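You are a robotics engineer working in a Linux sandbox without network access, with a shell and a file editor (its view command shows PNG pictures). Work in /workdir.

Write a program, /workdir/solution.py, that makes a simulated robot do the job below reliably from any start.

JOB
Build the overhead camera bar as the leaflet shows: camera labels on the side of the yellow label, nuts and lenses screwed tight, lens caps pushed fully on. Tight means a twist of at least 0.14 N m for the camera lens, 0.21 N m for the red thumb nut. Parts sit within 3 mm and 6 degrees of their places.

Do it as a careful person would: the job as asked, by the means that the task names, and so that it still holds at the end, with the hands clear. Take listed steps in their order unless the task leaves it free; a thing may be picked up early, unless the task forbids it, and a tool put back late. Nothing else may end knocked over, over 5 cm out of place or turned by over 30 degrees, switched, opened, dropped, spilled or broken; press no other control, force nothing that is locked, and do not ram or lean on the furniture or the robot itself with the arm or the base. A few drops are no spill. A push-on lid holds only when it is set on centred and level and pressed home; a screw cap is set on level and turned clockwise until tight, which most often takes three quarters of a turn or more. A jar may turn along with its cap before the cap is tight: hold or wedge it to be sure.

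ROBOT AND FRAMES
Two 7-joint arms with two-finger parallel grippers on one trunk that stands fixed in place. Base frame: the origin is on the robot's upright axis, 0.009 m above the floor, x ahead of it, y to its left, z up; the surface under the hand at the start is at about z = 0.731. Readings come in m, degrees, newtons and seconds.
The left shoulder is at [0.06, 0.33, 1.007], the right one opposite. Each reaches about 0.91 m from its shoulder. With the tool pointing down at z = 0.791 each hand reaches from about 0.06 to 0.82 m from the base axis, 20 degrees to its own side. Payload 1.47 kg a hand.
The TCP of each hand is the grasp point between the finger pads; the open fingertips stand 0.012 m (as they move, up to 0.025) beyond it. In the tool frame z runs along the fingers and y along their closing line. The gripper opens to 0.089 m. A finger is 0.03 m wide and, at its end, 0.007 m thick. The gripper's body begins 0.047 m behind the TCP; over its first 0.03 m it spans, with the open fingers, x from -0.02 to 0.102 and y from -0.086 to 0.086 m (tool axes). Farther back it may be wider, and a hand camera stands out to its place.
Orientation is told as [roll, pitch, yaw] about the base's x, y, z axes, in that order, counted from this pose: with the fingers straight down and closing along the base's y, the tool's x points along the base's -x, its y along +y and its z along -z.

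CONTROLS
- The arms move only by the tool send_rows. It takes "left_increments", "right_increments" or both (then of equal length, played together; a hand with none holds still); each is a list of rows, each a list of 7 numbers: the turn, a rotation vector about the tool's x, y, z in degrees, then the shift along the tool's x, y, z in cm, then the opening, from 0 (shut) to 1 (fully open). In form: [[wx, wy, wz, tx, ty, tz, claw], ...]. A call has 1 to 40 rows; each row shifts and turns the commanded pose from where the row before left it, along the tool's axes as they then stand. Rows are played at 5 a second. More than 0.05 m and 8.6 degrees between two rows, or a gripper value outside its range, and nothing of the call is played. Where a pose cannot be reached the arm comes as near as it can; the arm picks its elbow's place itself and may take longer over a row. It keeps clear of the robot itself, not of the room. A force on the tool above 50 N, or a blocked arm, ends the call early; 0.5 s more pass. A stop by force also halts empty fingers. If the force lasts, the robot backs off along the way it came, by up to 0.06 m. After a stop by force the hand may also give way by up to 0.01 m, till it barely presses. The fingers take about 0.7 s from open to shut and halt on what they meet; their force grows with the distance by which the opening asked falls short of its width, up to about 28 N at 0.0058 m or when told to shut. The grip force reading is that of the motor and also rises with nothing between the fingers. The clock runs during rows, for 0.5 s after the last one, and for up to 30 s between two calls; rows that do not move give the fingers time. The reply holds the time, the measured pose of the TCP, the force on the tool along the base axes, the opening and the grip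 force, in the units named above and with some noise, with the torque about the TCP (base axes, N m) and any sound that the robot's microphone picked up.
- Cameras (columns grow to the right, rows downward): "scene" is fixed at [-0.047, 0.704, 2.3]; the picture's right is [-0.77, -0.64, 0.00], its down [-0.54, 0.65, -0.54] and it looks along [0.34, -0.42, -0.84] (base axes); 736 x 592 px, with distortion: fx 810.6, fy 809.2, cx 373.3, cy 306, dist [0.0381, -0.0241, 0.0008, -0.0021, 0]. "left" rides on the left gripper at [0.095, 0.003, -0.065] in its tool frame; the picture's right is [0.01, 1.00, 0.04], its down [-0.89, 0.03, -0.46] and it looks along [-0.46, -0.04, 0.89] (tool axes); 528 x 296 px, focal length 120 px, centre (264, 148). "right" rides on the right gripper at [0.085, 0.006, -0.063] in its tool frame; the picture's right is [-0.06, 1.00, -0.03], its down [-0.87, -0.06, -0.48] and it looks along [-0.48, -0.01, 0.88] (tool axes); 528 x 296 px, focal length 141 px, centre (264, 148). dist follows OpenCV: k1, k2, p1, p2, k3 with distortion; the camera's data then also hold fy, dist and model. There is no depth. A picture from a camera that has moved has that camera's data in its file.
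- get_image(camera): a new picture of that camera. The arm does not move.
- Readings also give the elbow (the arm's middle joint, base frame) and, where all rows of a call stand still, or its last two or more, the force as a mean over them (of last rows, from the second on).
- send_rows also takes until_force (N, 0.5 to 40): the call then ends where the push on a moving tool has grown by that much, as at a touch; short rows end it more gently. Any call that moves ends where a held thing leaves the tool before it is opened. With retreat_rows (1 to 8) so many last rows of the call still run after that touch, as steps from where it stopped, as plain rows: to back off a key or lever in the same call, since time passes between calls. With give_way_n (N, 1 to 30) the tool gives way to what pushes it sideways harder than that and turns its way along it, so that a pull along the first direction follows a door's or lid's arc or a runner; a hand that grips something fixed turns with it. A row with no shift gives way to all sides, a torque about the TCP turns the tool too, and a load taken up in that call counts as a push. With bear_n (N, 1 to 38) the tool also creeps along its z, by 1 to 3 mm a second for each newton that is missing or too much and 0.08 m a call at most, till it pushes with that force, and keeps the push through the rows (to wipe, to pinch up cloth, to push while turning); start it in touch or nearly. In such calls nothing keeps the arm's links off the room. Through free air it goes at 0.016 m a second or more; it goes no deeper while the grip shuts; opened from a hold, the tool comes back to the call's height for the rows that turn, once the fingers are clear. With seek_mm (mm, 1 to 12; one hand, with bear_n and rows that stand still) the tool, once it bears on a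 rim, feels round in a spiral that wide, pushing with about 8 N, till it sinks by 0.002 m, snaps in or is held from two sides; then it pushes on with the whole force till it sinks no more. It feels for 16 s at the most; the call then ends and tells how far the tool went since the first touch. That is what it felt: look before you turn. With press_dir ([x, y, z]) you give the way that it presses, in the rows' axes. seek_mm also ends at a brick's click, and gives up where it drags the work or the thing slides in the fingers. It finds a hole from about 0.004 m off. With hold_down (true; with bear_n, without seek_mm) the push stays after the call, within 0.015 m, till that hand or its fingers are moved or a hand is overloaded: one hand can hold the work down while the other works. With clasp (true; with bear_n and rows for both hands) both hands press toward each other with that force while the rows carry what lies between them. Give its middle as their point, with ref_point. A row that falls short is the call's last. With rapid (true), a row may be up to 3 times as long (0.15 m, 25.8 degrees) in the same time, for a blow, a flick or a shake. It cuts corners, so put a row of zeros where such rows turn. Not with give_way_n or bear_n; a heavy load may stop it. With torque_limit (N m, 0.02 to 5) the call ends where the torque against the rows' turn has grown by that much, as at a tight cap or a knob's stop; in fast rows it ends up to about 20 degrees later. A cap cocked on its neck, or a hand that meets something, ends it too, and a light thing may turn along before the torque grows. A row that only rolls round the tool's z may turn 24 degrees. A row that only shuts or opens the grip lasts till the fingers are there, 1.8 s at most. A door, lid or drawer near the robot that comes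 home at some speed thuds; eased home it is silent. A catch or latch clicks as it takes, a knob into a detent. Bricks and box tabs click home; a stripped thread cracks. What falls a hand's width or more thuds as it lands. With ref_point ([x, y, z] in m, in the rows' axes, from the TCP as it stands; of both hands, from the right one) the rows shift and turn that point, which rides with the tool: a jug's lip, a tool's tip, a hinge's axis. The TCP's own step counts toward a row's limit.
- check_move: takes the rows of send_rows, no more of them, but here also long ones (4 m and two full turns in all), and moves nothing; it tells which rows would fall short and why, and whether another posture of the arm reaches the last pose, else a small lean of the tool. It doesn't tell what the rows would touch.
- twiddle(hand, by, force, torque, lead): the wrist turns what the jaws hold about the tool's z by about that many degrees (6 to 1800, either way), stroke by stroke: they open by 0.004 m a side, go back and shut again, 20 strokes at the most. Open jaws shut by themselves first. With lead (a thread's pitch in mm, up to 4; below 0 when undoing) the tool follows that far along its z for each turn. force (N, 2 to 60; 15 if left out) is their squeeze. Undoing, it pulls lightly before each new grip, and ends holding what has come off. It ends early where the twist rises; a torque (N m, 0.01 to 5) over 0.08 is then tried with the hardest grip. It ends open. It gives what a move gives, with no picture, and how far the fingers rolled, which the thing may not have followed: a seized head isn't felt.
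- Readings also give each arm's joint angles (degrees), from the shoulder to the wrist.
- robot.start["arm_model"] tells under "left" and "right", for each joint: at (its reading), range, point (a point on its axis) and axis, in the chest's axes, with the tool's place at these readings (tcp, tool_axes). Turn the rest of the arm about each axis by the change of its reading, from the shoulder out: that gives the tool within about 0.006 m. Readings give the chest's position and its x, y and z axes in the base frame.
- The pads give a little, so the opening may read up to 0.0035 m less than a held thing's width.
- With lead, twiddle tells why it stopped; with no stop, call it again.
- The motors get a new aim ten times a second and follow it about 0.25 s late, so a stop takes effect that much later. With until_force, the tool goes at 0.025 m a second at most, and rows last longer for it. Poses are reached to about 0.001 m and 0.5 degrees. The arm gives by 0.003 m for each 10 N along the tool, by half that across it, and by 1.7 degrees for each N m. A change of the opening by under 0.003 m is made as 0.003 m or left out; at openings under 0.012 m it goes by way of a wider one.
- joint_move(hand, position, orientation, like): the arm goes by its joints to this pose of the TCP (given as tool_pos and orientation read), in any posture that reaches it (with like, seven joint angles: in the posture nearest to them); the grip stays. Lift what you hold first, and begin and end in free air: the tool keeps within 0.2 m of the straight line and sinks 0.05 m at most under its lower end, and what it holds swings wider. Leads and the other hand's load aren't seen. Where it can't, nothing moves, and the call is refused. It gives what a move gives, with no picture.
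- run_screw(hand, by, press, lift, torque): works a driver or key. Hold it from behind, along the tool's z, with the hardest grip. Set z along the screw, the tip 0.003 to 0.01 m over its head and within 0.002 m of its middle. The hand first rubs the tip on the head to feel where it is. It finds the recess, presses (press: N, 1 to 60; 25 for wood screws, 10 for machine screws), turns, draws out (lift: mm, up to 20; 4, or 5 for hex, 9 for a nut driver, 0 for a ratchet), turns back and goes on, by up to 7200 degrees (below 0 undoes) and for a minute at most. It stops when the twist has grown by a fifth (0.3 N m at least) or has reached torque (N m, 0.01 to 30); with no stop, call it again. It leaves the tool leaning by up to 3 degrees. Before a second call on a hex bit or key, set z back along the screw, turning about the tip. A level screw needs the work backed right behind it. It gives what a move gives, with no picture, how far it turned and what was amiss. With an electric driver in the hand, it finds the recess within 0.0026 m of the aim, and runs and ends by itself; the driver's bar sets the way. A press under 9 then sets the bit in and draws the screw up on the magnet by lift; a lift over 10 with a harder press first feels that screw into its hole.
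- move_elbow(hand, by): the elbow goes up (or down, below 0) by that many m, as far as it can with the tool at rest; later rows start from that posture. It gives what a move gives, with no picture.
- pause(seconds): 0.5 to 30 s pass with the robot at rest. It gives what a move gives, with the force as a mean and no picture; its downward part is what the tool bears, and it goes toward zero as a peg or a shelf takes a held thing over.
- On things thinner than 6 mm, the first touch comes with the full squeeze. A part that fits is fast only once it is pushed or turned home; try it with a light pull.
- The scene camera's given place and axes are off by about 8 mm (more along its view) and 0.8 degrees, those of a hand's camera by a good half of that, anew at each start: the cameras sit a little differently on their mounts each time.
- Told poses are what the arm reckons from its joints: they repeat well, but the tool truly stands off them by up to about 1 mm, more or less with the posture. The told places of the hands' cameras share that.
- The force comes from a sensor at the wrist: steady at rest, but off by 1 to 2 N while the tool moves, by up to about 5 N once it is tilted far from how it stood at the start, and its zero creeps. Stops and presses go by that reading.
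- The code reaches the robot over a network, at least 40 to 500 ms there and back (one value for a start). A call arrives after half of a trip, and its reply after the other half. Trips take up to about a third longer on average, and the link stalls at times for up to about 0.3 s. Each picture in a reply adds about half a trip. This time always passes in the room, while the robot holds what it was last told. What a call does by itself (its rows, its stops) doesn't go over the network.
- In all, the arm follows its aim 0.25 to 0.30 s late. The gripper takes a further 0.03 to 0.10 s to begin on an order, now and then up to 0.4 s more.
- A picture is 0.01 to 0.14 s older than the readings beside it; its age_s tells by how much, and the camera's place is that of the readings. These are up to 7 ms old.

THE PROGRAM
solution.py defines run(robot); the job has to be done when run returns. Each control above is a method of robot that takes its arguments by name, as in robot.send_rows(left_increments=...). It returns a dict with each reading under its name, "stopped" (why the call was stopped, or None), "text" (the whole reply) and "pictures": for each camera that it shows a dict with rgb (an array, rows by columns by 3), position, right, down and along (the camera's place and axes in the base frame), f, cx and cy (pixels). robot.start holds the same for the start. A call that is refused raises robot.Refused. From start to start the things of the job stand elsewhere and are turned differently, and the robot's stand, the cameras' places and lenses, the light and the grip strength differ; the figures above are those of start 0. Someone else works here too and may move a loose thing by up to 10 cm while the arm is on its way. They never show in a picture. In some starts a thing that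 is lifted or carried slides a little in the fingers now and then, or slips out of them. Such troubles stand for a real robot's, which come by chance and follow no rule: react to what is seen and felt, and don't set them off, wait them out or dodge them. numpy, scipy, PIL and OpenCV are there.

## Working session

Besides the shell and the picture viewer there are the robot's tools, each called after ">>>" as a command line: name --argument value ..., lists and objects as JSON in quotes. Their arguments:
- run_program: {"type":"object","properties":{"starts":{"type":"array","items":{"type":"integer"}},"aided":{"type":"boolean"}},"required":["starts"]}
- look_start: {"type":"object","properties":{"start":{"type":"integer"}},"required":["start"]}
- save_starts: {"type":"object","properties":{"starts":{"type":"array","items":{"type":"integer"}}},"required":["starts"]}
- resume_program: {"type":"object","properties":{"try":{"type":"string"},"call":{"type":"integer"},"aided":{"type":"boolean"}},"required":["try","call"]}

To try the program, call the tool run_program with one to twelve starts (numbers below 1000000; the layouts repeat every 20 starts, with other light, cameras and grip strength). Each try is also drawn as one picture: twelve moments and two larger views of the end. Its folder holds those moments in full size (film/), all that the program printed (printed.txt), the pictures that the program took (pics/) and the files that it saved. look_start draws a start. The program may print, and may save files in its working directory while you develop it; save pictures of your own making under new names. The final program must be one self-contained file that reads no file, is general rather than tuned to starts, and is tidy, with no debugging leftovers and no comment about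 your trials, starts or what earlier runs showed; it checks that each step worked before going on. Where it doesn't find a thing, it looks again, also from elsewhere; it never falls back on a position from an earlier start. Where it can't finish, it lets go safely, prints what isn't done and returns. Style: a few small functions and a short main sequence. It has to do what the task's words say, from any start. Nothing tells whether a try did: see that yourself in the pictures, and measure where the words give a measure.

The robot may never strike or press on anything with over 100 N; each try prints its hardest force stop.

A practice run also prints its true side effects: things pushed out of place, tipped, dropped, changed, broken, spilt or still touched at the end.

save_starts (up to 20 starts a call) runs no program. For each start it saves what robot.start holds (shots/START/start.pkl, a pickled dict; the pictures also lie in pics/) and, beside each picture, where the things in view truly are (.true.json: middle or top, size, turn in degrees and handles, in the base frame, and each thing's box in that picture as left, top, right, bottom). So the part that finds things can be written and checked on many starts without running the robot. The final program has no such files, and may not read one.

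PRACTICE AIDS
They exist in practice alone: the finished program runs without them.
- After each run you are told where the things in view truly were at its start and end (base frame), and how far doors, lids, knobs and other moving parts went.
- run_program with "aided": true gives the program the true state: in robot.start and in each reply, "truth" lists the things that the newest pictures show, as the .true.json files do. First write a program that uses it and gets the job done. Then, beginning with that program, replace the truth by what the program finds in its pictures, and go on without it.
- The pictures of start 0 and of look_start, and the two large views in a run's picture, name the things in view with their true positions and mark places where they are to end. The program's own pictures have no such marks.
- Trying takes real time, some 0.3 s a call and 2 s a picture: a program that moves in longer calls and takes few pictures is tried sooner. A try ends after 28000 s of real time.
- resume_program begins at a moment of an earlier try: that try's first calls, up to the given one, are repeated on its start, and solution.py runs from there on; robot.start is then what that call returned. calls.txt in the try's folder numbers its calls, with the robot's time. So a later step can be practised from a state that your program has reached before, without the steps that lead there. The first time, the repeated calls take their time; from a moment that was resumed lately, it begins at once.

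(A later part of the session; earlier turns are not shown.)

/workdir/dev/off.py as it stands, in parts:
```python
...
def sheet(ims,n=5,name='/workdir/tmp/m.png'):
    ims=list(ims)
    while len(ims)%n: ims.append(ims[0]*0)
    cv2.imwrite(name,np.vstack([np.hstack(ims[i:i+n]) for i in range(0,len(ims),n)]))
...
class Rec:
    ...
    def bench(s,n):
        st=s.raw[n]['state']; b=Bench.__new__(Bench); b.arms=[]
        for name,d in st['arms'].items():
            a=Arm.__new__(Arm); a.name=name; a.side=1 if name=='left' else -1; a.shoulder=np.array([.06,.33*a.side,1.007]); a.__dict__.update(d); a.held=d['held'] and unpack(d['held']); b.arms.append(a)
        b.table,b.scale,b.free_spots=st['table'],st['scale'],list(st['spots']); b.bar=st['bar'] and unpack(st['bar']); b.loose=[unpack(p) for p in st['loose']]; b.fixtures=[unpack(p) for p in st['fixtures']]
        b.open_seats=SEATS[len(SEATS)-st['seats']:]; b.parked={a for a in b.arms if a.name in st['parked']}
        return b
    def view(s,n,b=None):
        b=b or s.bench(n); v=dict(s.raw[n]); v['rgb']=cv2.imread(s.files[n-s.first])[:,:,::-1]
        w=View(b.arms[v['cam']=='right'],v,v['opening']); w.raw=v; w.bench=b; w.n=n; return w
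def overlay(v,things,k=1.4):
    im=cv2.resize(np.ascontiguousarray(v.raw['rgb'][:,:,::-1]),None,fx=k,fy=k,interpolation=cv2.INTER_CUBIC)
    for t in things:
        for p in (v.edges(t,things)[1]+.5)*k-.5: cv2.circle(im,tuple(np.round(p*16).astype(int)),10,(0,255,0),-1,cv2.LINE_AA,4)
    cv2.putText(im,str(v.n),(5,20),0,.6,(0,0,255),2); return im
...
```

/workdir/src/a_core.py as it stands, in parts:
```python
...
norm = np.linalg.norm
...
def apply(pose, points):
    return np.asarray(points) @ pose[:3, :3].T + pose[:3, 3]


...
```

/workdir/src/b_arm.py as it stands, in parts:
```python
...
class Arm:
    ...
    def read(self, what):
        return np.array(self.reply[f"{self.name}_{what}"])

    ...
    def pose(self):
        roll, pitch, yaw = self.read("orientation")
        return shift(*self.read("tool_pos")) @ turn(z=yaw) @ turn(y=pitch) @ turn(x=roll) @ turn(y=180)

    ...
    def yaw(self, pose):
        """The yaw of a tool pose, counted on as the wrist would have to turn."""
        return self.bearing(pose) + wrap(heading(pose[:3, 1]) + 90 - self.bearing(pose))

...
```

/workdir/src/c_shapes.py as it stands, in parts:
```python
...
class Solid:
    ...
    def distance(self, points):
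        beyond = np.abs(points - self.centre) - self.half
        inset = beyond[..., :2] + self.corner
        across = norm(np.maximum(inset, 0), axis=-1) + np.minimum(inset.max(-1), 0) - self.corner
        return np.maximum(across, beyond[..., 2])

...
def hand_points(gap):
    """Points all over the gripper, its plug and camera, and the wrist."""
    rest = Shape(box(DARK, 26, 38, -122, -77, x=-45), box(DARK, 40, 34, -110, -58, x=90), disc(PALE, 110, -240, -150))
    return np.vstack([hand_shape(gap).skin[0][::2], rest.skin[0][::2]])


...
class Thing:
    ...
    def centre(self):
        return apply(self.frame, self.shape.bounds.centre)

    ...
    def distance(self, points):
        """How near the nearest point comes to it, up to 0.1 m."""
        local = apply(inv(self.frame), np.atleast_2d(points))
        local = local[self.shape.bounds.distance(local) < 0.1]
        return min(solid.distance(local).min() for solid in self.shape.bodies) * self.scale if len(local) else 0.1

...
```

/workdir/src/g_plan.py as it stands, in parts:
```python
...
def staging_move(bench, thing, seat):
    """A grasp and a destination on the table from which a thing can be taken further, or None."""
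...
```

>>> run_program --starts '[130,131,132,133,134,135,136,137,138,139,125,126]' --aided true

```text
start 130: the program ran to its end; ended at 2935 s after 1116 calls; force stops 0; side effects: none; picture: runs/027_start130/film.png
truly, at the start (base frame, m): camera bar middle [0.661, 0.129, 0.784], turned -86.0 degrees; clamp plate middle [0.759, 0.14, 0.764], turned 103.0 degrees; blue camera middle [0.499, 0.153, 0.771], turned -176.0 degrees; ring light middle [0.79, -0.079, 0.755], turned -20.0 degrees; orange lens cap middle [0.595, -0.032, 0.754], turned -170.0 degrees; blue camera middle [0.458, 0.312, 0.771], turned 23.0 degrees; ring light middle [0.708, -0.187, 0.755], turned 87.0 degrees; orange lens cap middle [0.599, -0.388, 0.754], turned -143.0 degrees; blue camera middle [0.578, 0.238, 0.771], turned -79.0 degrees; ring light middle [0.599, -0.207, 0.755], turned -137.0 degrees; orange lens cap middle [0.726, -0.258, 0.754], turned -60.0 degrees; bar spacer middle [0.543, 0.042, 0.764], turned -67.0 degrees; bar spacer middle [0.76, 0.32, 0.764], turned 88.0 degrees; camera lens middle [0.692, 0.591, 0.764], turned -56.0 degrees; camera lens middle [0.66, 0.351, 0.764], turned -126.0 degrees; camera lens middle [0.646, 0.439, 0.764], turned -173.0 degrees
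truly, at the end (base frame, m): camera bar middle [0.661, 0.129, 0.784], turned -86.0 degrees; clamp plate middle [0.661, 0.128, 0.802], turned 94.0 degrees; blue camera middle [0.661, 0.129, 0.785], turned -86.0 degrees; ring light middle [0.653, 0.255, 0.811], turned -88.0 degrees; orange lens cap middle [0.652, 0.255, 0.841], turned -168.0 degrees; blue camera middle [0.67, 0.002, 0.785], turned -86.0 degrees; ring light middle [0.661, 0.128, 0.811], turned 144.0 degrees; orange lens cap middle [0.669, 0.002, 0.841], turned -119.0 degrees; blue camera middle [0.652, 0.255, 0.785], turned -86.0 degrees; ring light middle [0.67, 0.003, 0.811], turned -52.0 degrees; orange lens cap middle [0.66, 0.129, 0.841], turned 21.0 degrees; bar spacer middle [0.657, 0.192, 0.784], turned -53.0 degrees; camera lens middle [0.67, 0.002, 0.823], turned -119.0 degrees; camera lens middle [0.652, 0.255, 0.823], turned -91.0 degrees; camera lens middle [0.661, 0.129, 0.823], turned -87.0 degrees; red thumb nut middle [0.657, 0.192, 0.813], turned 134.0 degrees
stopped in row 7 (left hand): the held thing left the tool; the commanded pose is now the measured one; trying again
stopped in row 6 (left hand): the held thing left the tool; the commanded pose is now the measured one; trying again
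the nut was not where it should be; trying again
the grip missed the nut; trying again
stopped in row 15 (right hand): the held thing left the tool; the commanded pose is now the measured one; trying again
end clock 2934.9 real 2996 cpu 199

start 131: the program ran to its end; ended at 2710 s after 1079 calls; force stops 0; side effects: none; picture: runs/027_start131/film.png
truly, at the start (base frame, m): camera bar middle [0.652, 0.121, 0.773], turned -92.0 degrees; clamp plate middle [0.742, 0.128, 0.75], turned 91.0 degrees; blue camera middle [0.759, 0.477, 0.758], turned 158.0 degrees; ring light middle [0.668, -0.269, 0.742], turned -143.0 degrees; orange lens cap middle [0.375, -0.142, 0.741], turned -126.0 degrees; blue camera middle [0.826, 0.313, 0.758], turned -40.0 degrees; ring light middle [0.594, -0.158, 0.742], turned -158.0 degrees; orange lens cap middle [0.86, -0.219, 0.741], turned -162.0 degrees; blue camera middle [0.689, 0.388, 0.758], turned 164.0 degrees; ring light middle [0.543, 0.096, 0.742], turned -110.0 degrees; orange lens cap middle [0.752, -0.08, 0.741], turned -3.0 degrees; bar spacer middle [0.683, 0.492, 0.751], turned 133.0 degrees; bar spacer middle [0.742, 0.326, 0.751], turned 84.0 degrees; camera lens middle [0.813, 0.108, 0.752], turned 22.0 degrees; camera lens middle [0.579, 0.297, 0.752], turned 163.0 degrees; camera lens middle [0.521, 0.193, 0.752], turned 77.0 degrees
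truly, at the end (base frame, m): camera bar middle [0.652, 0.121, 0.773], turned -92.0 degrees; clamp plate middle [0.652, 0.12, 0.791], turned 88.0 degrees; blue camera middle [0.647, -0.014, 0.773], turned -91.0 degrees; ring light middle [0.647, -0.014, 0.802], turned -57.0 degrees; orange lens cap middle [0.651, 0.121, 0.833], turned -82.0 degrees; blue camera middle [0.652, 0.121, 0.773], turned -92.0 degrees; ring light middle [0.652, 0.12, 0.802], turned 178.0 degrees; orange lens cap middle [0.646, -0.014, 0.833], turned 134.0 degrees; blue camera middle [0.657, 0.255, 0.773], turned -92.0 degrees; ring light middle [0.657, 0.256, 0.802], turned -150.0 degrees; orange lens cap middle [0.656, 0.255, 0.833], turned -180.0 degrees; bar spacer middle [0.654, 0.188, 0.772], turned 158.0 degrees; camera lens middle [0.647, -0.014, 0.815], turned 148.0 degrees; camera lens middle [0.657, 0.255, 0.815], turned -153.0 degrees; camera lens middle [0.652, 0.121, 0.815], turned 179.0 degrees; red thumb nut middle [0.649, 0.053, 0.803], turned 36.0 degrees
the fingers met something; trying again
the fingers met something; trying again
the fingers met something; trying again
end clock 2710.4 real 2739 cpu 180

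start 132: the program ran to its end; ended at 2248 s after 890 calls; force stops 0; side effects: none; picture: runs/027_start132/film.png
truly, at the start (base frame, m): camera bar middle [0.545, 0.105, 0.766], turned 83.0 degrees; clamp plate middle [0.642, 0.138, 0.746], turned 83.0 degrees; blue camera middle [0.769, 0.425, 0.753], turned 59.0 degrees; ring light middle [0.72, -0.183, 0.738], turned 108.0 degrees; orange lens cap middle [0.648, -0.245, 0.738], turned -175.0 degrees; blue camera middle [0.403, 0.093, 0.753], turned -148.0 degrees; ring light middle [0.491, -0.136, 0.738], turned -41.0 degrees; orange lens cap middle [0.672, -0.113, 0.738], turned -17.0 degrees; blue camera middle [0.484, 0.434, 0.753], turned 73.0 degrees; ring light middle [0.568, -0.434, 0.738], turned -1.0 degrees; orange lens cap middle [0.41, -0.362, 0.738], turned -164.0 degrees; bar spacer middle [0.727, 0.04, 0.746], turned 107.0 degrees; bar spacer middle [0.726, 0.108, 0.746], turned 78.0 degrees; camera lens middle [0.456, 0.057, 0.747], turned 76.0 degrees; camera lens middle [0.664, 0.37, 0.747], turned 79.0 degrees; camera lens middle [0.567, 0.34, 0.747], turned -12.0 degrees
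truly, at the end (base frame, m): camera bar middle [0.544, 0.104, 0.766], turned 83.0 degrees; clamp plate middle [0.544, 0.104, 0.783], turned 84.0 degrees; blue camera middle [0.558, 0.225, 0.767], turned 84.0 degrees; ring light middle [0.545, 0.105, 0.792], turned -156.0 degrees; orange lens cap middle [0.544, 0.105, 0.82], turned -147.0 degrees; blue camera middle [0.53, -0.016, 0.767], turned 83.0 degrees; ring light middle [0.531, -0.017, 0.792], turned -90.0 degrees; orange lens cap middle [0.53, -0.017, 0.82], turned 5.0 degrees; blue camera middle [0.544, 0.104, 0.767], turned 83.0 degrees; ring light middle [0.558, 0.224, 0.792], turned 12.0 degrees; orange lens cap middle [0.558, 0.225, 0.82], turned -73.0 degrees; camera lens middle [0.53, -0.016, 0.804], turned -141.0 degrees; camera lens middle [0.558, 0.225, 0.804], turned -146.0 degrees; camera lens middle [0.544, 0.104, 0.804], turned 47.0 degrees; red thumb nut middle [0.551, 0.164, 0.793], turned -43.0 degrees; red thumb nut middle [0.537, 0.044, 0.793], turned 137.0 degrees
end clock 2247.8 real 2415 cpu 120

start 133: the program ran to its end; ended at 2430 s after 937 calls; force stops 0; side effects: none; picture: runs/027_start133/film.png
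truly, at the start (base frame, m): camera bar middle [0.612, -0.053, 0.782], turned -101.0 degrees; clamp plate middle [0.742, -0.001, 0.76], turned 91.0 degrees; blue camera middle [0.553, 0.269, 0.768], turned -146.0 degrees; ring light middle [0.5, -0.132, 0.753], turned -44.0 degrees; orange lens cap middle [0.578, -0.34, 0.752], turned -15.0 degrees; blue camera middle [0.4, 0.103, 0.768], turned 39.0 degrees; ring light middle [0.896, -0.33, 0.753], turned 162.0 degrees; orange lens cap middle [0.383, -0.29, 0.752], turned -63.0 degrees; blue camera middle [0.527, 0.194, 0.768], turned 102.0 degrees; ring light middle [0.73, -0.365, 0.753], turned -47.0 degrees; orange lens cap middle [0.512, -0.223, 0.752], turned 167.0 degrees; bar spacer middle [0.687, -0.053, 0.761], turned 51.0 degrees; bar spacer middle [0.815, 0.076, 0.761], turned -17.0 degrees; camera lens middle [0.436, -0.054, 0.762], turned -131.0 degrees; camera lens middle [0.528, -0.016, 0.762], turned -63.0 degrees; camera lens middle [0.52, 0.126, 0.762], turned 157.0 degrees
truly, at the end (base frame, m): camera bar middle [0.611, -0.053, 0.782], turned -101.0 degrees; clamp plate middle [0.611, -0.053, 0.799], turned 79.0 degrees; blue camera middle [0.587, -0.176, 0.782], turned -101.0 degrees; ring light middle [0.635, 0.07, 0.808], turned 7.0 degrees; orange lens cap middle [0.611, -0.052, 0.837], turned 17.0 degrees; blue camera middle [0.611, -0.052, 0.782], turned -100.0 degrees; ring light middle [0.588, -0.176, 0.808], turned -87.0 degrees; orange lens cap middle [0.587, -0.176, 0.837], turned -53.0 degrees; blue camera middle [0.635, 0.07, 0.782], turned -100.0 degrees; ring light middle [0.611, -0.052, 0.808], turned 25.0 degrees; orange lens cap middle [0.634, 0.07, 0.837], turned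 40.0 degrees; camera lens middle [0.587, -0.176, 0.82], turned 88.0 degrees; camera lens middle [0.611, -0.052, 0.82], turned 88.0 degrees; camera lens middle [0.635, 0.07, 0.82], turned 131.0 degrees; red thumb nut middle [0.599, -0.114, 0.81], turned -140.0 degrees; red thumb nut middle [0.623, 0.009, 0.81], turned -97.0 degrees
the camera has moved; trying again
end clock 2429.9 real 2472 cpu 129

start 134: the program ran to its end; ended at 2281 s after 869 calls; force stops 0; side effects: none; picture: runs/027_start134/film.png
truly, at the start (base frame, m): camera bar middle [0.524, -0.114, 0.775], turned -118.0 degrees; clamp plate middle [0.684, -0.079, 0.755], turned 66.0 degrees; blue camera middle [0.536, 0.121, 0.762], turned -173.0 degrees; ring light middle [0.752, -0.216, 0.747], turned -178.0 degrees; orange lens cap middle [0.619, -0.31, 0.746], turned 51.0 degrees; blue camera middle [0.641, 0.331, 0.762], turned 132.0 degrees; ring light middle [0.385, -0.481, 0.747], turned 130.0 degrees; orange lens cap middle [0.528, -0.511, 0.746], turned -83.0 degrees; blue camera middle [0.485, 0.183, 0.762], turned -103.0 degrees; ring light middle [0.745, -0.448, 0.747], turned -121.0 degrees; orange lens cap middle [0.765, -0.141, 0.746], turned 69.0 degrees; bar spacer middle [0.521, 0.402, 0.755], turned 178.0 degrees; bar spacer middle [0.667, 0.172, 0.755], turned 71.0 degrees; camera lens middle [0.79, 0.078, 0.756], turned -15.0 degrees; camera lens middle [0.486, 0.259, 0.756], turned -118.0 degrees; camera lens middle [0.787, -0.021, 0.756], turned 75.0 degrees
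truly, at the end (base frame, m): camera bar middle [0.522, -0.115, 0.775], turned -119.0 degrees; clamp plate middle [0.522, -0.114, 0.791], turned 61.0 degrees; blue camera middle [0.58, -0.009, 0.775], turned -119.0 degrees; ring light middle [0.581, -0.008, 0.801], turned -158.0 degrees; orange lens cap middle [0.522, -0.114, 0.829], turned 74.0 degrees; blue camera middle [0.463, -0.221, 0.775], turned -119.0 degrees; ring light middle [0.522, -0.114, 0.801], turned -141.0 degrees; orange lens cap middle [0.462, -0.221, 0.829], turned -59.0 degrees; blue camera middle [0.522, -0.115, 0.775], turned -118.0 degrees; ring light middle [0.463, -0.22, 0.801], turned -53.0 degrees; orange lens cap middle [0.58, -0.008, 0.829], turned -166.0 degrees; camera lens middle [0.522, -0.115, 0.812], turned 177.0 degrees; camera lens middle [0.463, -0.221, 0.812], turned 171.0 degrees; camera lens middle [0.58, -0.009, 0.812], turned 57.0 degrees; red thumb nut middle [0.551, -0.062, 0.802], turned -81.0 degrees; red thumb nut middle [0.493, -0.168, 0.802], turned -41.0 degrees
the camera has moved; trying again
end clock 2281.1 real 2477 cpu 124

start 135: the program ran to its end; ended at 2245 s after 883 calls; force stops 0; side effects: none; picture: runs/027_start135/film.png
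truly, at the start (base frame, m): camera bar middle [0.564, -0.018, 0.772], turned -97.0 degrees; clamp plate middle [0.701, -0.048, 0.751], turned 83.0 degrees; blue camera middle [0.385, 0.259, 0.758], turned 111.0 degrees; ring light middle [0.742, -0.502, 0.743], turned -90.0 degrees; orange lens cap middle [0.501, 0.003, 0.742], turned 141.0 degrees; blue camera middle [0.717, 0.262, 0.758], turned -19.0 degrees; ring light middle [0.425, -0.273, 0.743], turned 179.0 degrees; orange lens cap middle [0.629, -0.086, 0.742], turned -51.0 degrees; blue camera middle [0.784, 0.22, 0.758], turned 138.0 degrees; ring light middle [0.625, -0.265, 0.743], turned -121.0 degrees; orange lens cap middle [0.688, -0.267, 0.742], turned 137.0 degrees; bar spacer middle [0.636, 0.08, 0.751], turned 96.0 degrees; bar spacer middle [0.523, 0.437, 0.751], turned -1.0 degrees; camera lens middle [0.754, 0.444, 0.752], turned 87.0 degrees; camera lens middle [0.59, 0.271, 0.752], turned -138.0 degrees; camera lens middle [0.609, 0.344, 0.752], turned 108.0 degrees
truly, at the end (base frame, m): camera bar middle [0.564, -0.018, 0.772], turned -97.0 degrees; clamp plate middle [0.564, -0.018, 0.789], turned 83.0 degrees; blue camera middle [0.548, -0.143, 0.772], turned -97.0 degrees; ring light middle [0.549, -0.143, 0.798], turned -137.0 degrees; orange lens cap middle [0.578, 0.106, 0.828], turned 16.0 degrees; blue camera middle [0.578, 0.107, 0.772], turned -97.0 degrees; ring light middle [0.563, -0.018, 0.798], turned -106.0 degrees; orange lens cap middle [0.563, -0.018, 0.828], turned 0.0 degrees; blue camera middle [0.563, -0.018, 0.772], turned -97.0 degrees; ring light middle [0.579, 0.107, 0.798], turned -34.0 degrees; orange lens cap middle [0.548, -0.143, 0.828], turned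 126.0 degrees; camera lens middle [0.548, -0.143, 0.811], turned -64.0 degrees; camera lens middle [0.578, 0.107, 0.811], turned -72.0 degrees; camera lens middle [0.563, -0.018, 0.811], turned -67.0 degrees; red thumb nut middle [0.571, 0.045, 0.8], turned 94.0 degrees; red thumb nut middle [0.556, -0.081, 0.8], turned 150.0 degrees
end clock 2244.5 real 2574 cpu 123

start 136: the program ran to its end; ended at 2541 s after 894 calls; force stops 0; side effects: none; picture: runs/027_start136/film.png
truly, at the start (base frame, m): camera bar middle [0.602, 0.002, 0.771], turned -104.0 degrees; clamp plate middle [0.693, -0.035, 0.752], turned -91.0 degrees; blue camera middle [0.76, 0.021, 0.758], turned -7.0 degrees; ring light middle [0.57, -0.287, 0.744], turned -26.0 degrees; orange lens cap middle [0.573, -0.373, 0.743], turned -59.0 degrees; blue camera middle [0.413, 0.178, 0.758], turned -170.0 degrees; ring light middle [0.495, -0.041, 0.744], turned 136.0 degrees; orange lens cap middle [0.72, -0.465, 0.743], turned -96.0 degrees; blue camera middle [0.575, 0.254, 0.758], turned -106.0 degrees; ring light middle [0.45, -0.268, 0.744], turned 36.0 degrees; orange lens cap middle [0.748, -0.411, 0.743], turned 3.0 degrees; bar spacer middle [0.486, 0.031, 0.751], turned 89.0 degrees; bar spacer middle [0.515, 0.384, 0.751], turned -150.0 degrees; camera lens middle [0.857, 0.287, 0.752], turned 177.0 degrees; camera lens middle [0.743, 0.203, 0.752], turned 127.0 degrees; camera lens middle [0.699, 0.29, 0.752], turned 160.0 degrees
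truly, at the end (base frame, m): camera bar middle [0.602, 0.002, 0.771], turned -103.0 degrees; clamp plate middle [0.602, 0.002, 0.786], turned -103.0 degrees; blue camera middle [0.602, 0.002, 0.771], turned -103.0 degrees; ring light middle [0.602, 0.002, 0.795], turned 55.0 degrees; orange lens cap middle [0.628, 0.115, 0.822], turned 0.0 degrees; blue camera middle [0.575, -0.111, 0.771], turned -103.0 degrees; ring light middle [0.629, 0.115, 0.795], turned 47.0 degrees; orange lens cap middle [0.575, -0.111, 0.822], turned -57.0 degrees; blue camera middle [0.629, 0.115, 0.771], turned -103.0 degrees; ring light middle [0.575, -0.111, 0.795], turned 93.0 degrees; orange lens cap middle [0.602, 0.002, 0.822], turned 2.0 degrees; camera lens middle [0.575, -0.111, 0.806], turned 63.0 degrees; camera lens middle [0.629, 0.115, 0.806], turned -164.0 degrees; camera lens middle [0.602, 0.002, 0.806], turned 154.0 degrees; red thumb nut middle [0.616, 0.059, 0.796], turned -15.0 degrees; red thumb nut middle [0.589, -0.055, 0.796], turned -64.0 degrees
end clock 2540.6 real 2588 cpu 125

start 137: the program ran to its end; ended at 2543 s after 965 calls; force stops 0; side effects: none; picture: runs/027_start137/film.png
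truly, at the start (base frame, m): camera bar middle [0.456, 0.131, 0.783], turned 136.0 degrees; clamp plate middle [0.669, -0.016, 0.76], turned 98.0 degrees; blue camera middle [0.442, 0.336, 0.769], turned 172.0 degrees; ring light middle [0.623, -0.342, 0.753], turned -72.0 degrees; orange lens cap middle [0.413, -0.071, 0.752], turned 174.0 degrees; blue camera middle [0.758, -0.005, 0.769], turned 68.0 degrees; ring light middle [0.704, -0.344, 0.753], turned 107.0 degrees; orange lens cap middle [0.491, -0.391, 0.752], turned -156.0 degrees; blue camera middle [0.568, 0.364, 0.769], turned -101.0 degrees; ring light middle [0.577, -0.173, 0.753], turned 23.0 degrees; orange lens cap middle [0.515, -0.105, 0.752], turned 1.0 degrees; bar spacer middle [0.54, 0.446, 0.762], turned -153.0 degrees; bar spacer middle [0.742, 0.246, 0.762], turned -114.0 degrees; camera lens middle [0.839, 0.244, 0.763], turned -151.0 degrees; camera lens middle [0.738, 0.167, 0.763], turned -32.0 degrees; camera lens middle [0.667, 0.194, 0.763], turned 112.0 degrees
truly, at the end (base frame, m): camera bar middle [0.456, 0.131, 0.783], turned 136.0 degrees; clamp plate middle [0.456, 0.132, 0.801], turned 136.0 degrees; blue camera middle [0.456, 0.131, 0.784], turned 136.0 degrees; ring light middle [0.457, 0.132, 0.811], turned 95.0 degrees; orange lens cap middle [0.456, 0.131, 0.842], turned -174.0 degrees; blue camera middle [0.551, 0.039, 0.784], turned 136.0 degrees; ring light middle [0.362, 0.223, 0.811], turned 109.0 degrees; orange lens cap middle [0.361, 0.223, 0.842], turned -17.0 degrees; blue camera middle [0.361, 0.223, 0.784], turned 136.0 degrees; ring light middle [0.551, 0.04, 0.811], turned -40.0 degrees; orange lens cap middle [0.551, 0.039, 0.842], turned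 11.0 degrees; bar spacer middle [0.409, 0.178, 0.783], turned 179.0 degrees; bar spacer middle [0.504, 0.085, 0.783], turned -142.0 degrees; camera lens middle [0.361, 0.223, 0.824], turned 172.0 degrees; camera lens middle [0.456, 0.131, 0.824], turned 65.0 degrees; camera lens middle [0.551, 0.039, 0.824], turned 142.0 degrees
the nut has moved; trying again
end clock 2543.4 real 2726 cpu 127

start 138: the program ran to its end; ended at 2770 s after 917 calls; force stops 0; side effects: none; picture: runs/027_start138/film.png
truly, at the start (base frame, m): camera bar middle [0.484, -0.017, 0.779], turned -146.0 degrees; clamp plate middle [0.692, -0.091, 0.756], turned 81.0 degrees; blue camera middle [0.8, 0.224, 0.764], turned 110.0 degrees; ring light middle [0.693, -0.46, 0.748], turned -33.0 degrees; orange lens cap middle [0.585, -0.296, 0.747], turned -130.0 degrees; blue camera middle [0.596, 0.228, 0.764], turned 119.0 degrees; ring light middle [0.82, -0.472, 0.748], turned -50.0 degrees; orange lens cap middle [0.614, -0.177, 0.747], turned -85.0 degrees; blue camera middle [0.707, 0.116, 0.764], turned 1.0 degrees; ring light middle [0.484, -0.413, 0.748], turned -121.0 degrees; orange lens cap middle [0.459, -0.525, 0.747], turned 111.0 degrees; bar spacer middle [0.474, -0.15, 0.757], turned -168.0 degrees; bar spacer middle [0.666, 0.26, 0.757], turned 4.0 degrees; camera lens middle [0.445, 0.181, 0.758], turned 27.0 degrees; camera lens middle [0.783, -0.013, 0.758], turned -174.0 degrees; camera lens middle [0.454, 0.103, 0.758], turned 115.0 degrees
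truly, at the end (base frame, m): camera bar middle [0.484, -0.017, 0.779], turned -146.0 degrees; clamp plate middle [0.484, -0.017, 0.797], turned 34.0 degrees; blue camera middle [0.372, -0.093, 0.779], turned -146.0 degrees; ring light middle [0.484, -0.017, 0.808], turned 21.0 degrees; orange lens cap middle [0.483, -0.017, 0.839], turned -88.0 degrees; blue camera middle [0.484, -0.017, 0.779], turned -145.0 degrees; ring light middle [0.372, -0.093, 0.808], turned 112.0 degrees; orange lens cap middle [0.595, 0.058, 0.839], turned -60.0 degrees; blue camera middle [0.595, 0.059, 0.779], turned -146.0 degrees; ring light middle [0.595, 0.059, 0.808], turned -70.0 degrees; orange lens cap middle [0.371, -0.093, 0.839], turned 170.0 degrees; bar spacer middle [0.54, 0.022, 0.778], turned -149.0 degrees; bar spacer middle [0.428, -0.055, 0.778], turned -18.0 degrees; camera lens middle [0.483, -0.017, 0.821], turned -76.0 degrees; camera lens middle [0.372, -0.093, 0.821], turned -85.0 degrees; camera lens middle [0.595, 0.059, 0.821], turned -58.0 degrees
the spacer has moved; trying again
end clock 2769.4 real 2663 cpu 125

start 139: the program ran to its end; ended at 2844 s after 909 calls; force stops 0; side effects: none; picture: runs/027_start139/film.png
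truly, at the start (base frame, m): camera bar middle [0.672, -0.144, 0.77], turned 109.0 degrees; clamp plate middle [0.733, -0.017, 0.75], turned -71.0 degrees; blue camera middle [0.585, 0.201, 0.757], turned 107.0 degrees; ring light middle [0.676, -0.546, 0.742], turned 127.0 degrees; orange lens cap middle [0.614, -0.473, 0.741], turned -119.0 degrees; blue camera middle [0.554, -0.072, 0.757], turned -41.0 degrees; ring light middle [0.819, -0.265, 0.742], turned -147.0 degrees; orange lens cap middle [0.509, -0.277, 0.741], turned 161.0 degrees; blue camera middle [0.688, 0.408, 0.757], turned 112.0 degrees; ring light middle [0.647, -0.378, 0.742], turned -180.0 degrees; orange lens cap middle [0.823, -0.575, 0.741], turned 113.0 degrees; bar spacer middle [0.903, 0.233, 0.75], turned -154.0 degrees; bar spacer middle [0.724, 0.202, 0.75], turned 174.0 degrees; camera lens middle [0.487, 0.068, 0.751], turned 158.0 degrees; camera lens middle [0.425, -0.039, 0.751], turned -57.0 degrees; camera lens middle [0.456, 0.265, 0.751], turned -99.0 degrees
truly, at the end (base frame, m): camera bar middle [0.672, -0.145, 0.77], turned 109.0 degrees; clamp plate middle [0.672, -0.146, 0.787], turned -71.0 degrees; blue camera middle [0.671, -0.145, 0.771], turned 109.0 degrees; ring light middle [0.632, -0.026, 0.797], turned -112.0 degrees; orange lens cap middle [0.671, -0.145, 0.826], turned -82.0 degrees; blue camera middle [0.712, -0.264, 0.771], turned 109.0 degrees; ring light middle [0.712, -0.264, 0.797], turned -170.0 degrees; orange lens cap middle [0.711, -0.264, 0.826], turned 165.0 degrees; blue camera middle [0.631, -0.026, 0.771], turned 109.0 degrees; ring light middle [0.672, -0.145, 0.797], turned -78.0 degrees; orange lens cap middle [0.631, -0.026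, 0.826], turned 58.0 degrees; bar spacer middle [0.651, -0.086, 0.77], turned 102.0 degrees; bar spacer middle [0.692, -0.204, 0.77], turned 131.0 degrees; camera lens middle [0.671, -0.145, 0.809], turned 32.0 degrees; camera lens middle [0.712, -0.264, 0.809], turned -10.0 degrees; camera lens middle [0.631, -0.026, 0.809], turned 133.0 degrees
the camera has moved; trying again
end clock 2844.3 real 3052 cpu 133

start 125: the program ran to its end; ended at 2385 s after 889 calls; force stops 0; side effects: none; picture: runs/027_start125/film.png
truly, at the start (base frame, m): camera bar middle [0.487, 0.059, 0.769], turned 127.0 degrees; clamp plate middle [0.669, 0.054, 0.75], turned 83.0 degrees; blue camera middle [0.89, 0.223, 0.756], turned -154.0 degrees; ring light middle [0.76, -0.163, 0.742], turned -1.0 degrees; orange lens cap middle [0.668, -0.503, 0.741], turned -171.0 degrees; blue camera middle [0.704, 0.294, 0.756], turned 60.0 degrees; ring light middle [0.712, -0.353, 0.742], turned -65.0 degrees; orange lens cap middle [0.648, -0.175, 0.741], turned -165.0 degrees; blue camera middle [0.445, 0.271, 0.756], turned -27.0 degrees; ring light middle [0.587, -0.423, 0.742], turned -68.0 degrees; orange lens cap middle [0.508, -0.163, 0.741], turned 68.0 degrees; bar spacer middle [0.619, 0.326, 0.749], turned 170.0 degrees; bar spacer middle [0.61, 0.376, 0.749], turned 119.0 degrees; camera lens middle [0.64, 0.481, 0.75], turned -17.0 degrees; camera lens middle [0.754, 0.042, 0.75], turned 150.0 degrees; camera lens middle [0.722, 0.391, 0.75], turned -67.0 degrees
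truly, at the end (base frame, m): camera bar middle [0.487, 0.058, 0.769], turned 127.0 degrees; clamp plate middle [0.487, 0.057, 0.784], turned 127.0 degrees; blue camera middle [0.415, 0.151, 0.769], turned 127.0 degrees; ring light middle [0.558, -0.035, 0.793], turned -152.0 degrees; orange lens cap middle [0.415, 0.15, 0.821], turned -92.0 degrees; blue camera middle [0.487, 0.058, 0.769], turned 128.0 degrees; ring light middle [0.487, 0.058, 0.793], turned 57.0 degrees; orange lens cap middle [0.486, 0.058, 0.821], turned -134.0 degrees; blue camera middle [0.558, -0.035, 0.769], turned 128.0 degrees; ring light middle [0.416, 0.151, 0.793], turned 74.0 degrees; orange lens cap middle [0.558, -0.036, 0.821], turned 73.0 degrees; camera lens middle [0.415, 0.151, 0.805], turned -89.0 degrees; camera lens middle [0.558, -0.035, 0.805], turned 180.0 degrees; camera lens middle [0.487, 0.058, 0.805], turned 179.0 degrees; red thumb nut middle [0.451, 0.105, 0.795], turned -55.0 degrees; red thumb nut middle [0.523, 0.011, 0.795], turned 60.0 degrees
end clock 2385.1 real 2670 cpu 115

start 126: the program ran to its end; ended at 2403 s after 892 calls; force stops 0; side effects: none; picture: runs/027_start126/film.png
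truly, at the start (base frame, m): camera bar middle [0.5, -0.163, 0.769], turned 10.0 degrees; clamp plate middle [0.716, -0.097, 0.749], turned -87.0 degrees; blue camera middle [0.616, 0.177, 0.756], turned 24.0 degrees; ring light middle [0.532, -0.003, 0.742], turned -1.0 degrees; orange lens cap middle [0.908, -0.317, 0.741], turned 8.0 degrees; blue camera middle [0.765, 0.225, 0.756], turned -112.0 degrees; ring light middle [0.776, -0.419, 0.742], turned -166.0 degrees; orange lens cap middle [0.667, -0.284, 0.741], turned -30.0 degrees; blue camera middle [0.764, 0.303, 0.756], turned 107.0 degrees; ring light middle [0.572, -0.516, 0.742], turned -35.0 degrees; orange lens cap middle [0.514, -0.281, 0.741], turned 139.0 degrees; bar spacer middle [0.515, 0.161, 0.749], turned -2.0 degrees; bar spacer middle [0.659, -0.009, 0.749], turned 38.0 degrees; camera lens middle [0.468, 0.285, 0.75], turned 121.0 degrees; camera lens middle [0.672, 0.088, 0.75], turned -53.0 degrees; camera lens middle [0.707, 0.294, 0.75], turned -97.0 degrees
truly, at the end (base frame, m): camera bar middle [0.501, -0.163, 0.769], turned 10.0 degrees; clamp plate middle [0.501, -0.163, 0.784], turned -169.0 degrees; blue camera middle [0.386, -0.184, 0.769], turned 10.0 degrees; ring light middle [0.386, -0.184, 0.793], turned -17.0 degrees; orange lens cap middle [0.615, -0.142, 0.821], turned 101.0 degrees; blue camera middle [0.501, -0.163, 0.769], turned 11.0 degrees; ring light middle [0.616, -0.142, 0.793], turned 134.0 degrees; orange lens cap middle [0.5, -0.163, 0.821], turned -17.0 degrees; blue camera middle [0.616, -0.142, 0.769], turned 11.0 degrees; ring light middle [0.501, -0.163, 0.793], turned -16.0 degrees; orange lens cap middle [0.385, -0.184, 0.821], turned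 169.0 degrees; bar spacer middle [0.559, -0.153, 0.768], turned -26.0 degrees; bar spacer middle [0.443, -0.173, 0.768], turned -8.0 degrees; camera lens middle [0.501, -0.163, 0.805], turned -151.0 degrees; camera lens middle [0.386, -0.184, 0.805], turned -138.0 degrees; camera lens middle [0.616, -0.142, 0.805], turned -149.0 degrees
end clock 2402.9 real 2650 cpu 116
```

```bash
cd /workdir; cp -r src tmp/src_027
grep -c LAG runs/027*/log.txt | tr '\n' ' '; grep -h LAG runs/027*/log.txt | cut -c1-120 | sed 's/.*LAG \[//; s/\].*//' | awk '{print sqrt($1*$1+$2*$2+$3*$3)}' | sort -n | tail -3; for s in 131 130; do echo == $s; grep "^ *[0-9.]* c" runs/027_start$s/log.txt | grep -v "hold\|  bar \|LAG" | grep -B2 -A2 TROUBLE | cut -c1-165; done
```

```text
runs/027_start125/log.txt:1 runs/027_start126/log.txt:2 runs/027_start130/log.txt:1 runs/027_start131/log.txt:2 runs/027_start132/log.txt:2 runs/027_start133/log.txt:0 runs/027_start134/log.txt:1 runs/027_start135/log.txt:2 runs/027_start136/log.txt:1 runs/027_start137/log.txt:2 runs/027_start138/log.txt:2 runs/027_start139/log.txt:3 4.23556
4.32666
4.59783
== 131
1651.9 c601 p183 inspect lens [812.2 106.8 751.7] up0 h-159 sc0.57 err [-0.8 -1.2 -0.3] yaw 0 tilt 90
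1657.0 c604 p184  approach [-0.3  0.2  0.2] sc0.46
1660.1 c605 p184 TROUBLE in pick the fingers met something
1672.0 c612 p187 inspect bar [651.8 119.8 784.8] up1 h-92 sc0.38 err [-0.2 -1.2 -0.2] yaw -0 tilt 0
1690.6 c618 p190 inspect lens [812.3 106.8 751.7] up0 h-158 sc0.56 err [-0.7 -1.2 -0.3] yaw 0 tilt 90
1695.7 c621 p191  approach [-0.3  0.4  0.2] sc0.46
1698.9 c622 p191 TROUBLE in pick the fingers met something
1711.4 c629 p194 inspect bar [651.9 119.8 784.8] up1 h-92 sc0.39 err [-0.1 -1.2 -0.2] yaw -0 tilt 0
1729.6 c635 p197 inspect lens [812.1 106.9 751.7] up0 h-158 sc0.56 err [-0.9 -1.1 -0.3] yaw 0 tilt 90
1734.6 c638 p198  approach [-0.4 -0.   0.2] sc0.46
1737.8 c639 p198 TROUBLE in pick the fingers met something
1863.0 c727 p238 survey table 734.3 scale 1.0734 7 
      cap [ 374.9 -142.1  740.8] up1 h-11 sc0.67 
== 130
 341.7 c177 p71  picked left lean 0 0 w 40.5/40.9 [0.2 0.2 0.6] J [ 22.8   6.6 -19.8 143.7   4.5  30.2  22.6]
 346.6 c180 p72   ! send_rows stopped in row 7 (left hand): the held thing left the tool; the commanded pose is now the measured one   [553.3 173.8 908.2] [0.2, 0.3,
 346.6 c180 p72 TROUBLE in move stopped in row 7 (left hand): the held thing left the tool; the commanded pose is now the measured one
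 377.8 c193 p78 inspect camera [519.8 213.1 770.4] up1 h-12 sc0.45 err [-0.2  0.1 -0.6] yaw -0 tilt 0
 399.3 c200 p81 inspect bar [661.7 129.4 784.2] up1 h-86 sc0.50 err [0.7 0.4 0.7] yaw 0 tilt 0
--
 514.6 c258 p99  picked left lean 0 0 w 18.1/17.6 [ 0.1 -0.3  0.9] J [ 47.   17.1  -3.1 129.2   1.7  33.6  -2.2]
 516.6 c260 p100   ! send_rows stopped in row 6 (left hand): the held thing left the tool; the commanded pose is now the measured one   [396.3   6.8 864.1] [0.2, -0.
 516.6 c260 p100 TROUBLE in move stopped in row 6 (left hand): the held thing left the tool; the commanded pose is now the measured one
 530.4 c268 p103 inspect spacer [396.2   5.7 763.3] up1 h48 sc0.53 err [ 0.2 -0.3 -0.7] yaw 0 tilt 0
 544.0 c274 p106 inspect bar [661.8 128.9 784.2] up1 h-86 sc0.47 err [ 0.8 -0.1  0.7] yaw 0 tilt 0
--
      cap [ 725.7 -257.1  754.3] up1 h-12 sc0.62 
      cap [594.5 -31.3 754.3] up1 h-17 sc0.58 
 883.6 c461 p177 TROUBLE in inspect the nut was not where it should be
 917.1 c467 p180 inspect bar [661.1 129.7 784.2] up1 h-86 sc0.41 err [0.1 0.7 0.7] yaw -0 tilt 0
 935.2 c474 p183 inspect nut [ 921.4 -202.8  756.8] up1 h-10 sc0.43 
--
1284.8 c559 p202 inspect nut [396.2   7.1 756.8] up1 h4 sc0.50 
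1300.0 c565 p203  approach [-0.2 -0.6 -0. ] sc0.41
1305.8 c568 p203 TROUBLE in pick the grip missed the nut
1319.8 c576 p206 inspect bar [661.8 128.5 784.5] up1 h-86 sc0.40 err [0.8 0.5 0.7] yaw 0 tilt 0
1346.8 c588 p212 inspect nut [444.8 -55.5 756.8] up1 h-21 sc0.55 
--
2456.5 c877 p287  picked right lean 0 0 w 54.5/54.2 [-0.3 -0.6  2.8] J [ 6.9 51.5  8.4 72.9 -7.7 56.1 46.5]
2463.0 c879 p287   ! send_rows stopped in row 15 (right hand): the held thing left the tool; the commanded pose is now the measured one   [397.    7.1 908.8] [0.3, -
2463.0 c879 p287 TROUBLE in move stopped in row 15 (right hand): the held thing left the tool; the commanded pose is now the measured one
2475.9 c887 p290 inspect ring light [396.4  20.2 755.3] up1 h47 sc0.71 err [-0.6  0.2  0.3] yaw 0 tilt 0
2492.2 c893 p293 inspect bar [660.6 130.  795.5] up1 h-86 sc0.38 err [-0.4  1.   0.7] yaw -0 tilt 0
```

View /workdir/runs/027_start134/film.png

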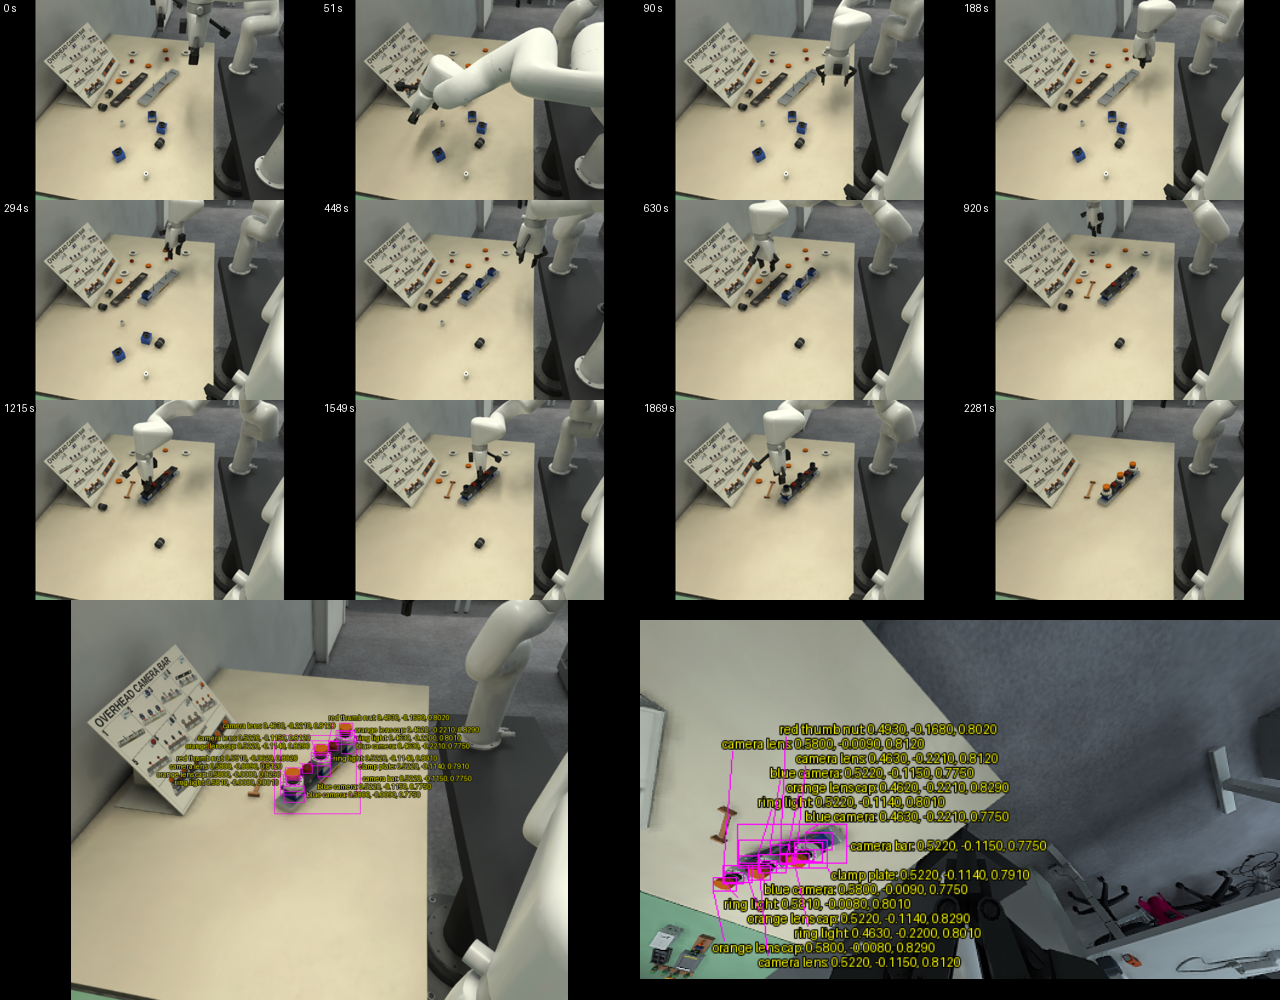

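```bash
cd /workdir && grep "^ *[0-9.]* c" runs/027_start131/log.txt | sed -n '/^1863/,/picked/p' | cut -c1-150; grep -h "leaflet" runs/027_start131/log.txt | head -1; cat > tmp/t.py <<'E'
exec(open('/workdir/dev/off.py').read())
r=Rec('027_start131'); b=r.bench(184); t=min(b.loose,key=lambda t:norm(t.centre[:2]-(.812,.107)))
g,goal=staging_move(b,t,b.open_seats[0]); pts=apply(g.pose,hand_points(round(g.opening*500)))
print(g.pose[:3,3],g.arm.yaw(g.pose),g.tip_by,[(o.kind,round(o.distance(pts),4)) for o in b.things if o.distance(pts)<.05])
sheet([overlay(r.view(n,b),[o for o in b.things if 'stand' not in o.kind],1.3) for n in (181,182,183,184)],2)
E
python3 tmp/t.py
```

```text
1863.0 c727 p238 survey table 734.3 scale 1.0734 7 
      cap [ 374.9 -142.1  740.8] up1 h-11 sc0.67 
      cap [ 860.  -219.9  740.8] up1 h-18 sc0.59 
      cap [751.7 -80.1 740.8] up1 h-12 sc0.58 
1906.2 c733 p241 inspect bar [652.  120.3 784.8] up1 h-92 sc0.41 err [-0.  -0.7 -0.2] yaw -0 tilt 0
1922.7 c739 p244 inspect lens [812.5 106.7 751.7] up0 h-158 sc0.59 err [-0.5 -1.3 -0.3] yaw 0 tilt 90
1939.6 c745 p245  approach [ 0.   0.5 -0. ] sc0.46
1944.3 c747 p245  picked left lean -30 90 w 34.8/34.7 [-0.9  0.   0.7] J [  21.5   65.5   -1.4   56.7  -30.8   39.3 -115.5]
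      leaflet [945.6  80.7 875.4] up0 h174 sc0.27
[0.8054 0.1041 0.7662] -158.5321913910285 90 [('bar', np.float64(0.0011)), ('lens', np.float64(0.0066)), ('leaflet', np.float64(0.036)), ('leaflet stand', np.float64(0.033)), ('plate rest', np.float64(0.0172))]
```

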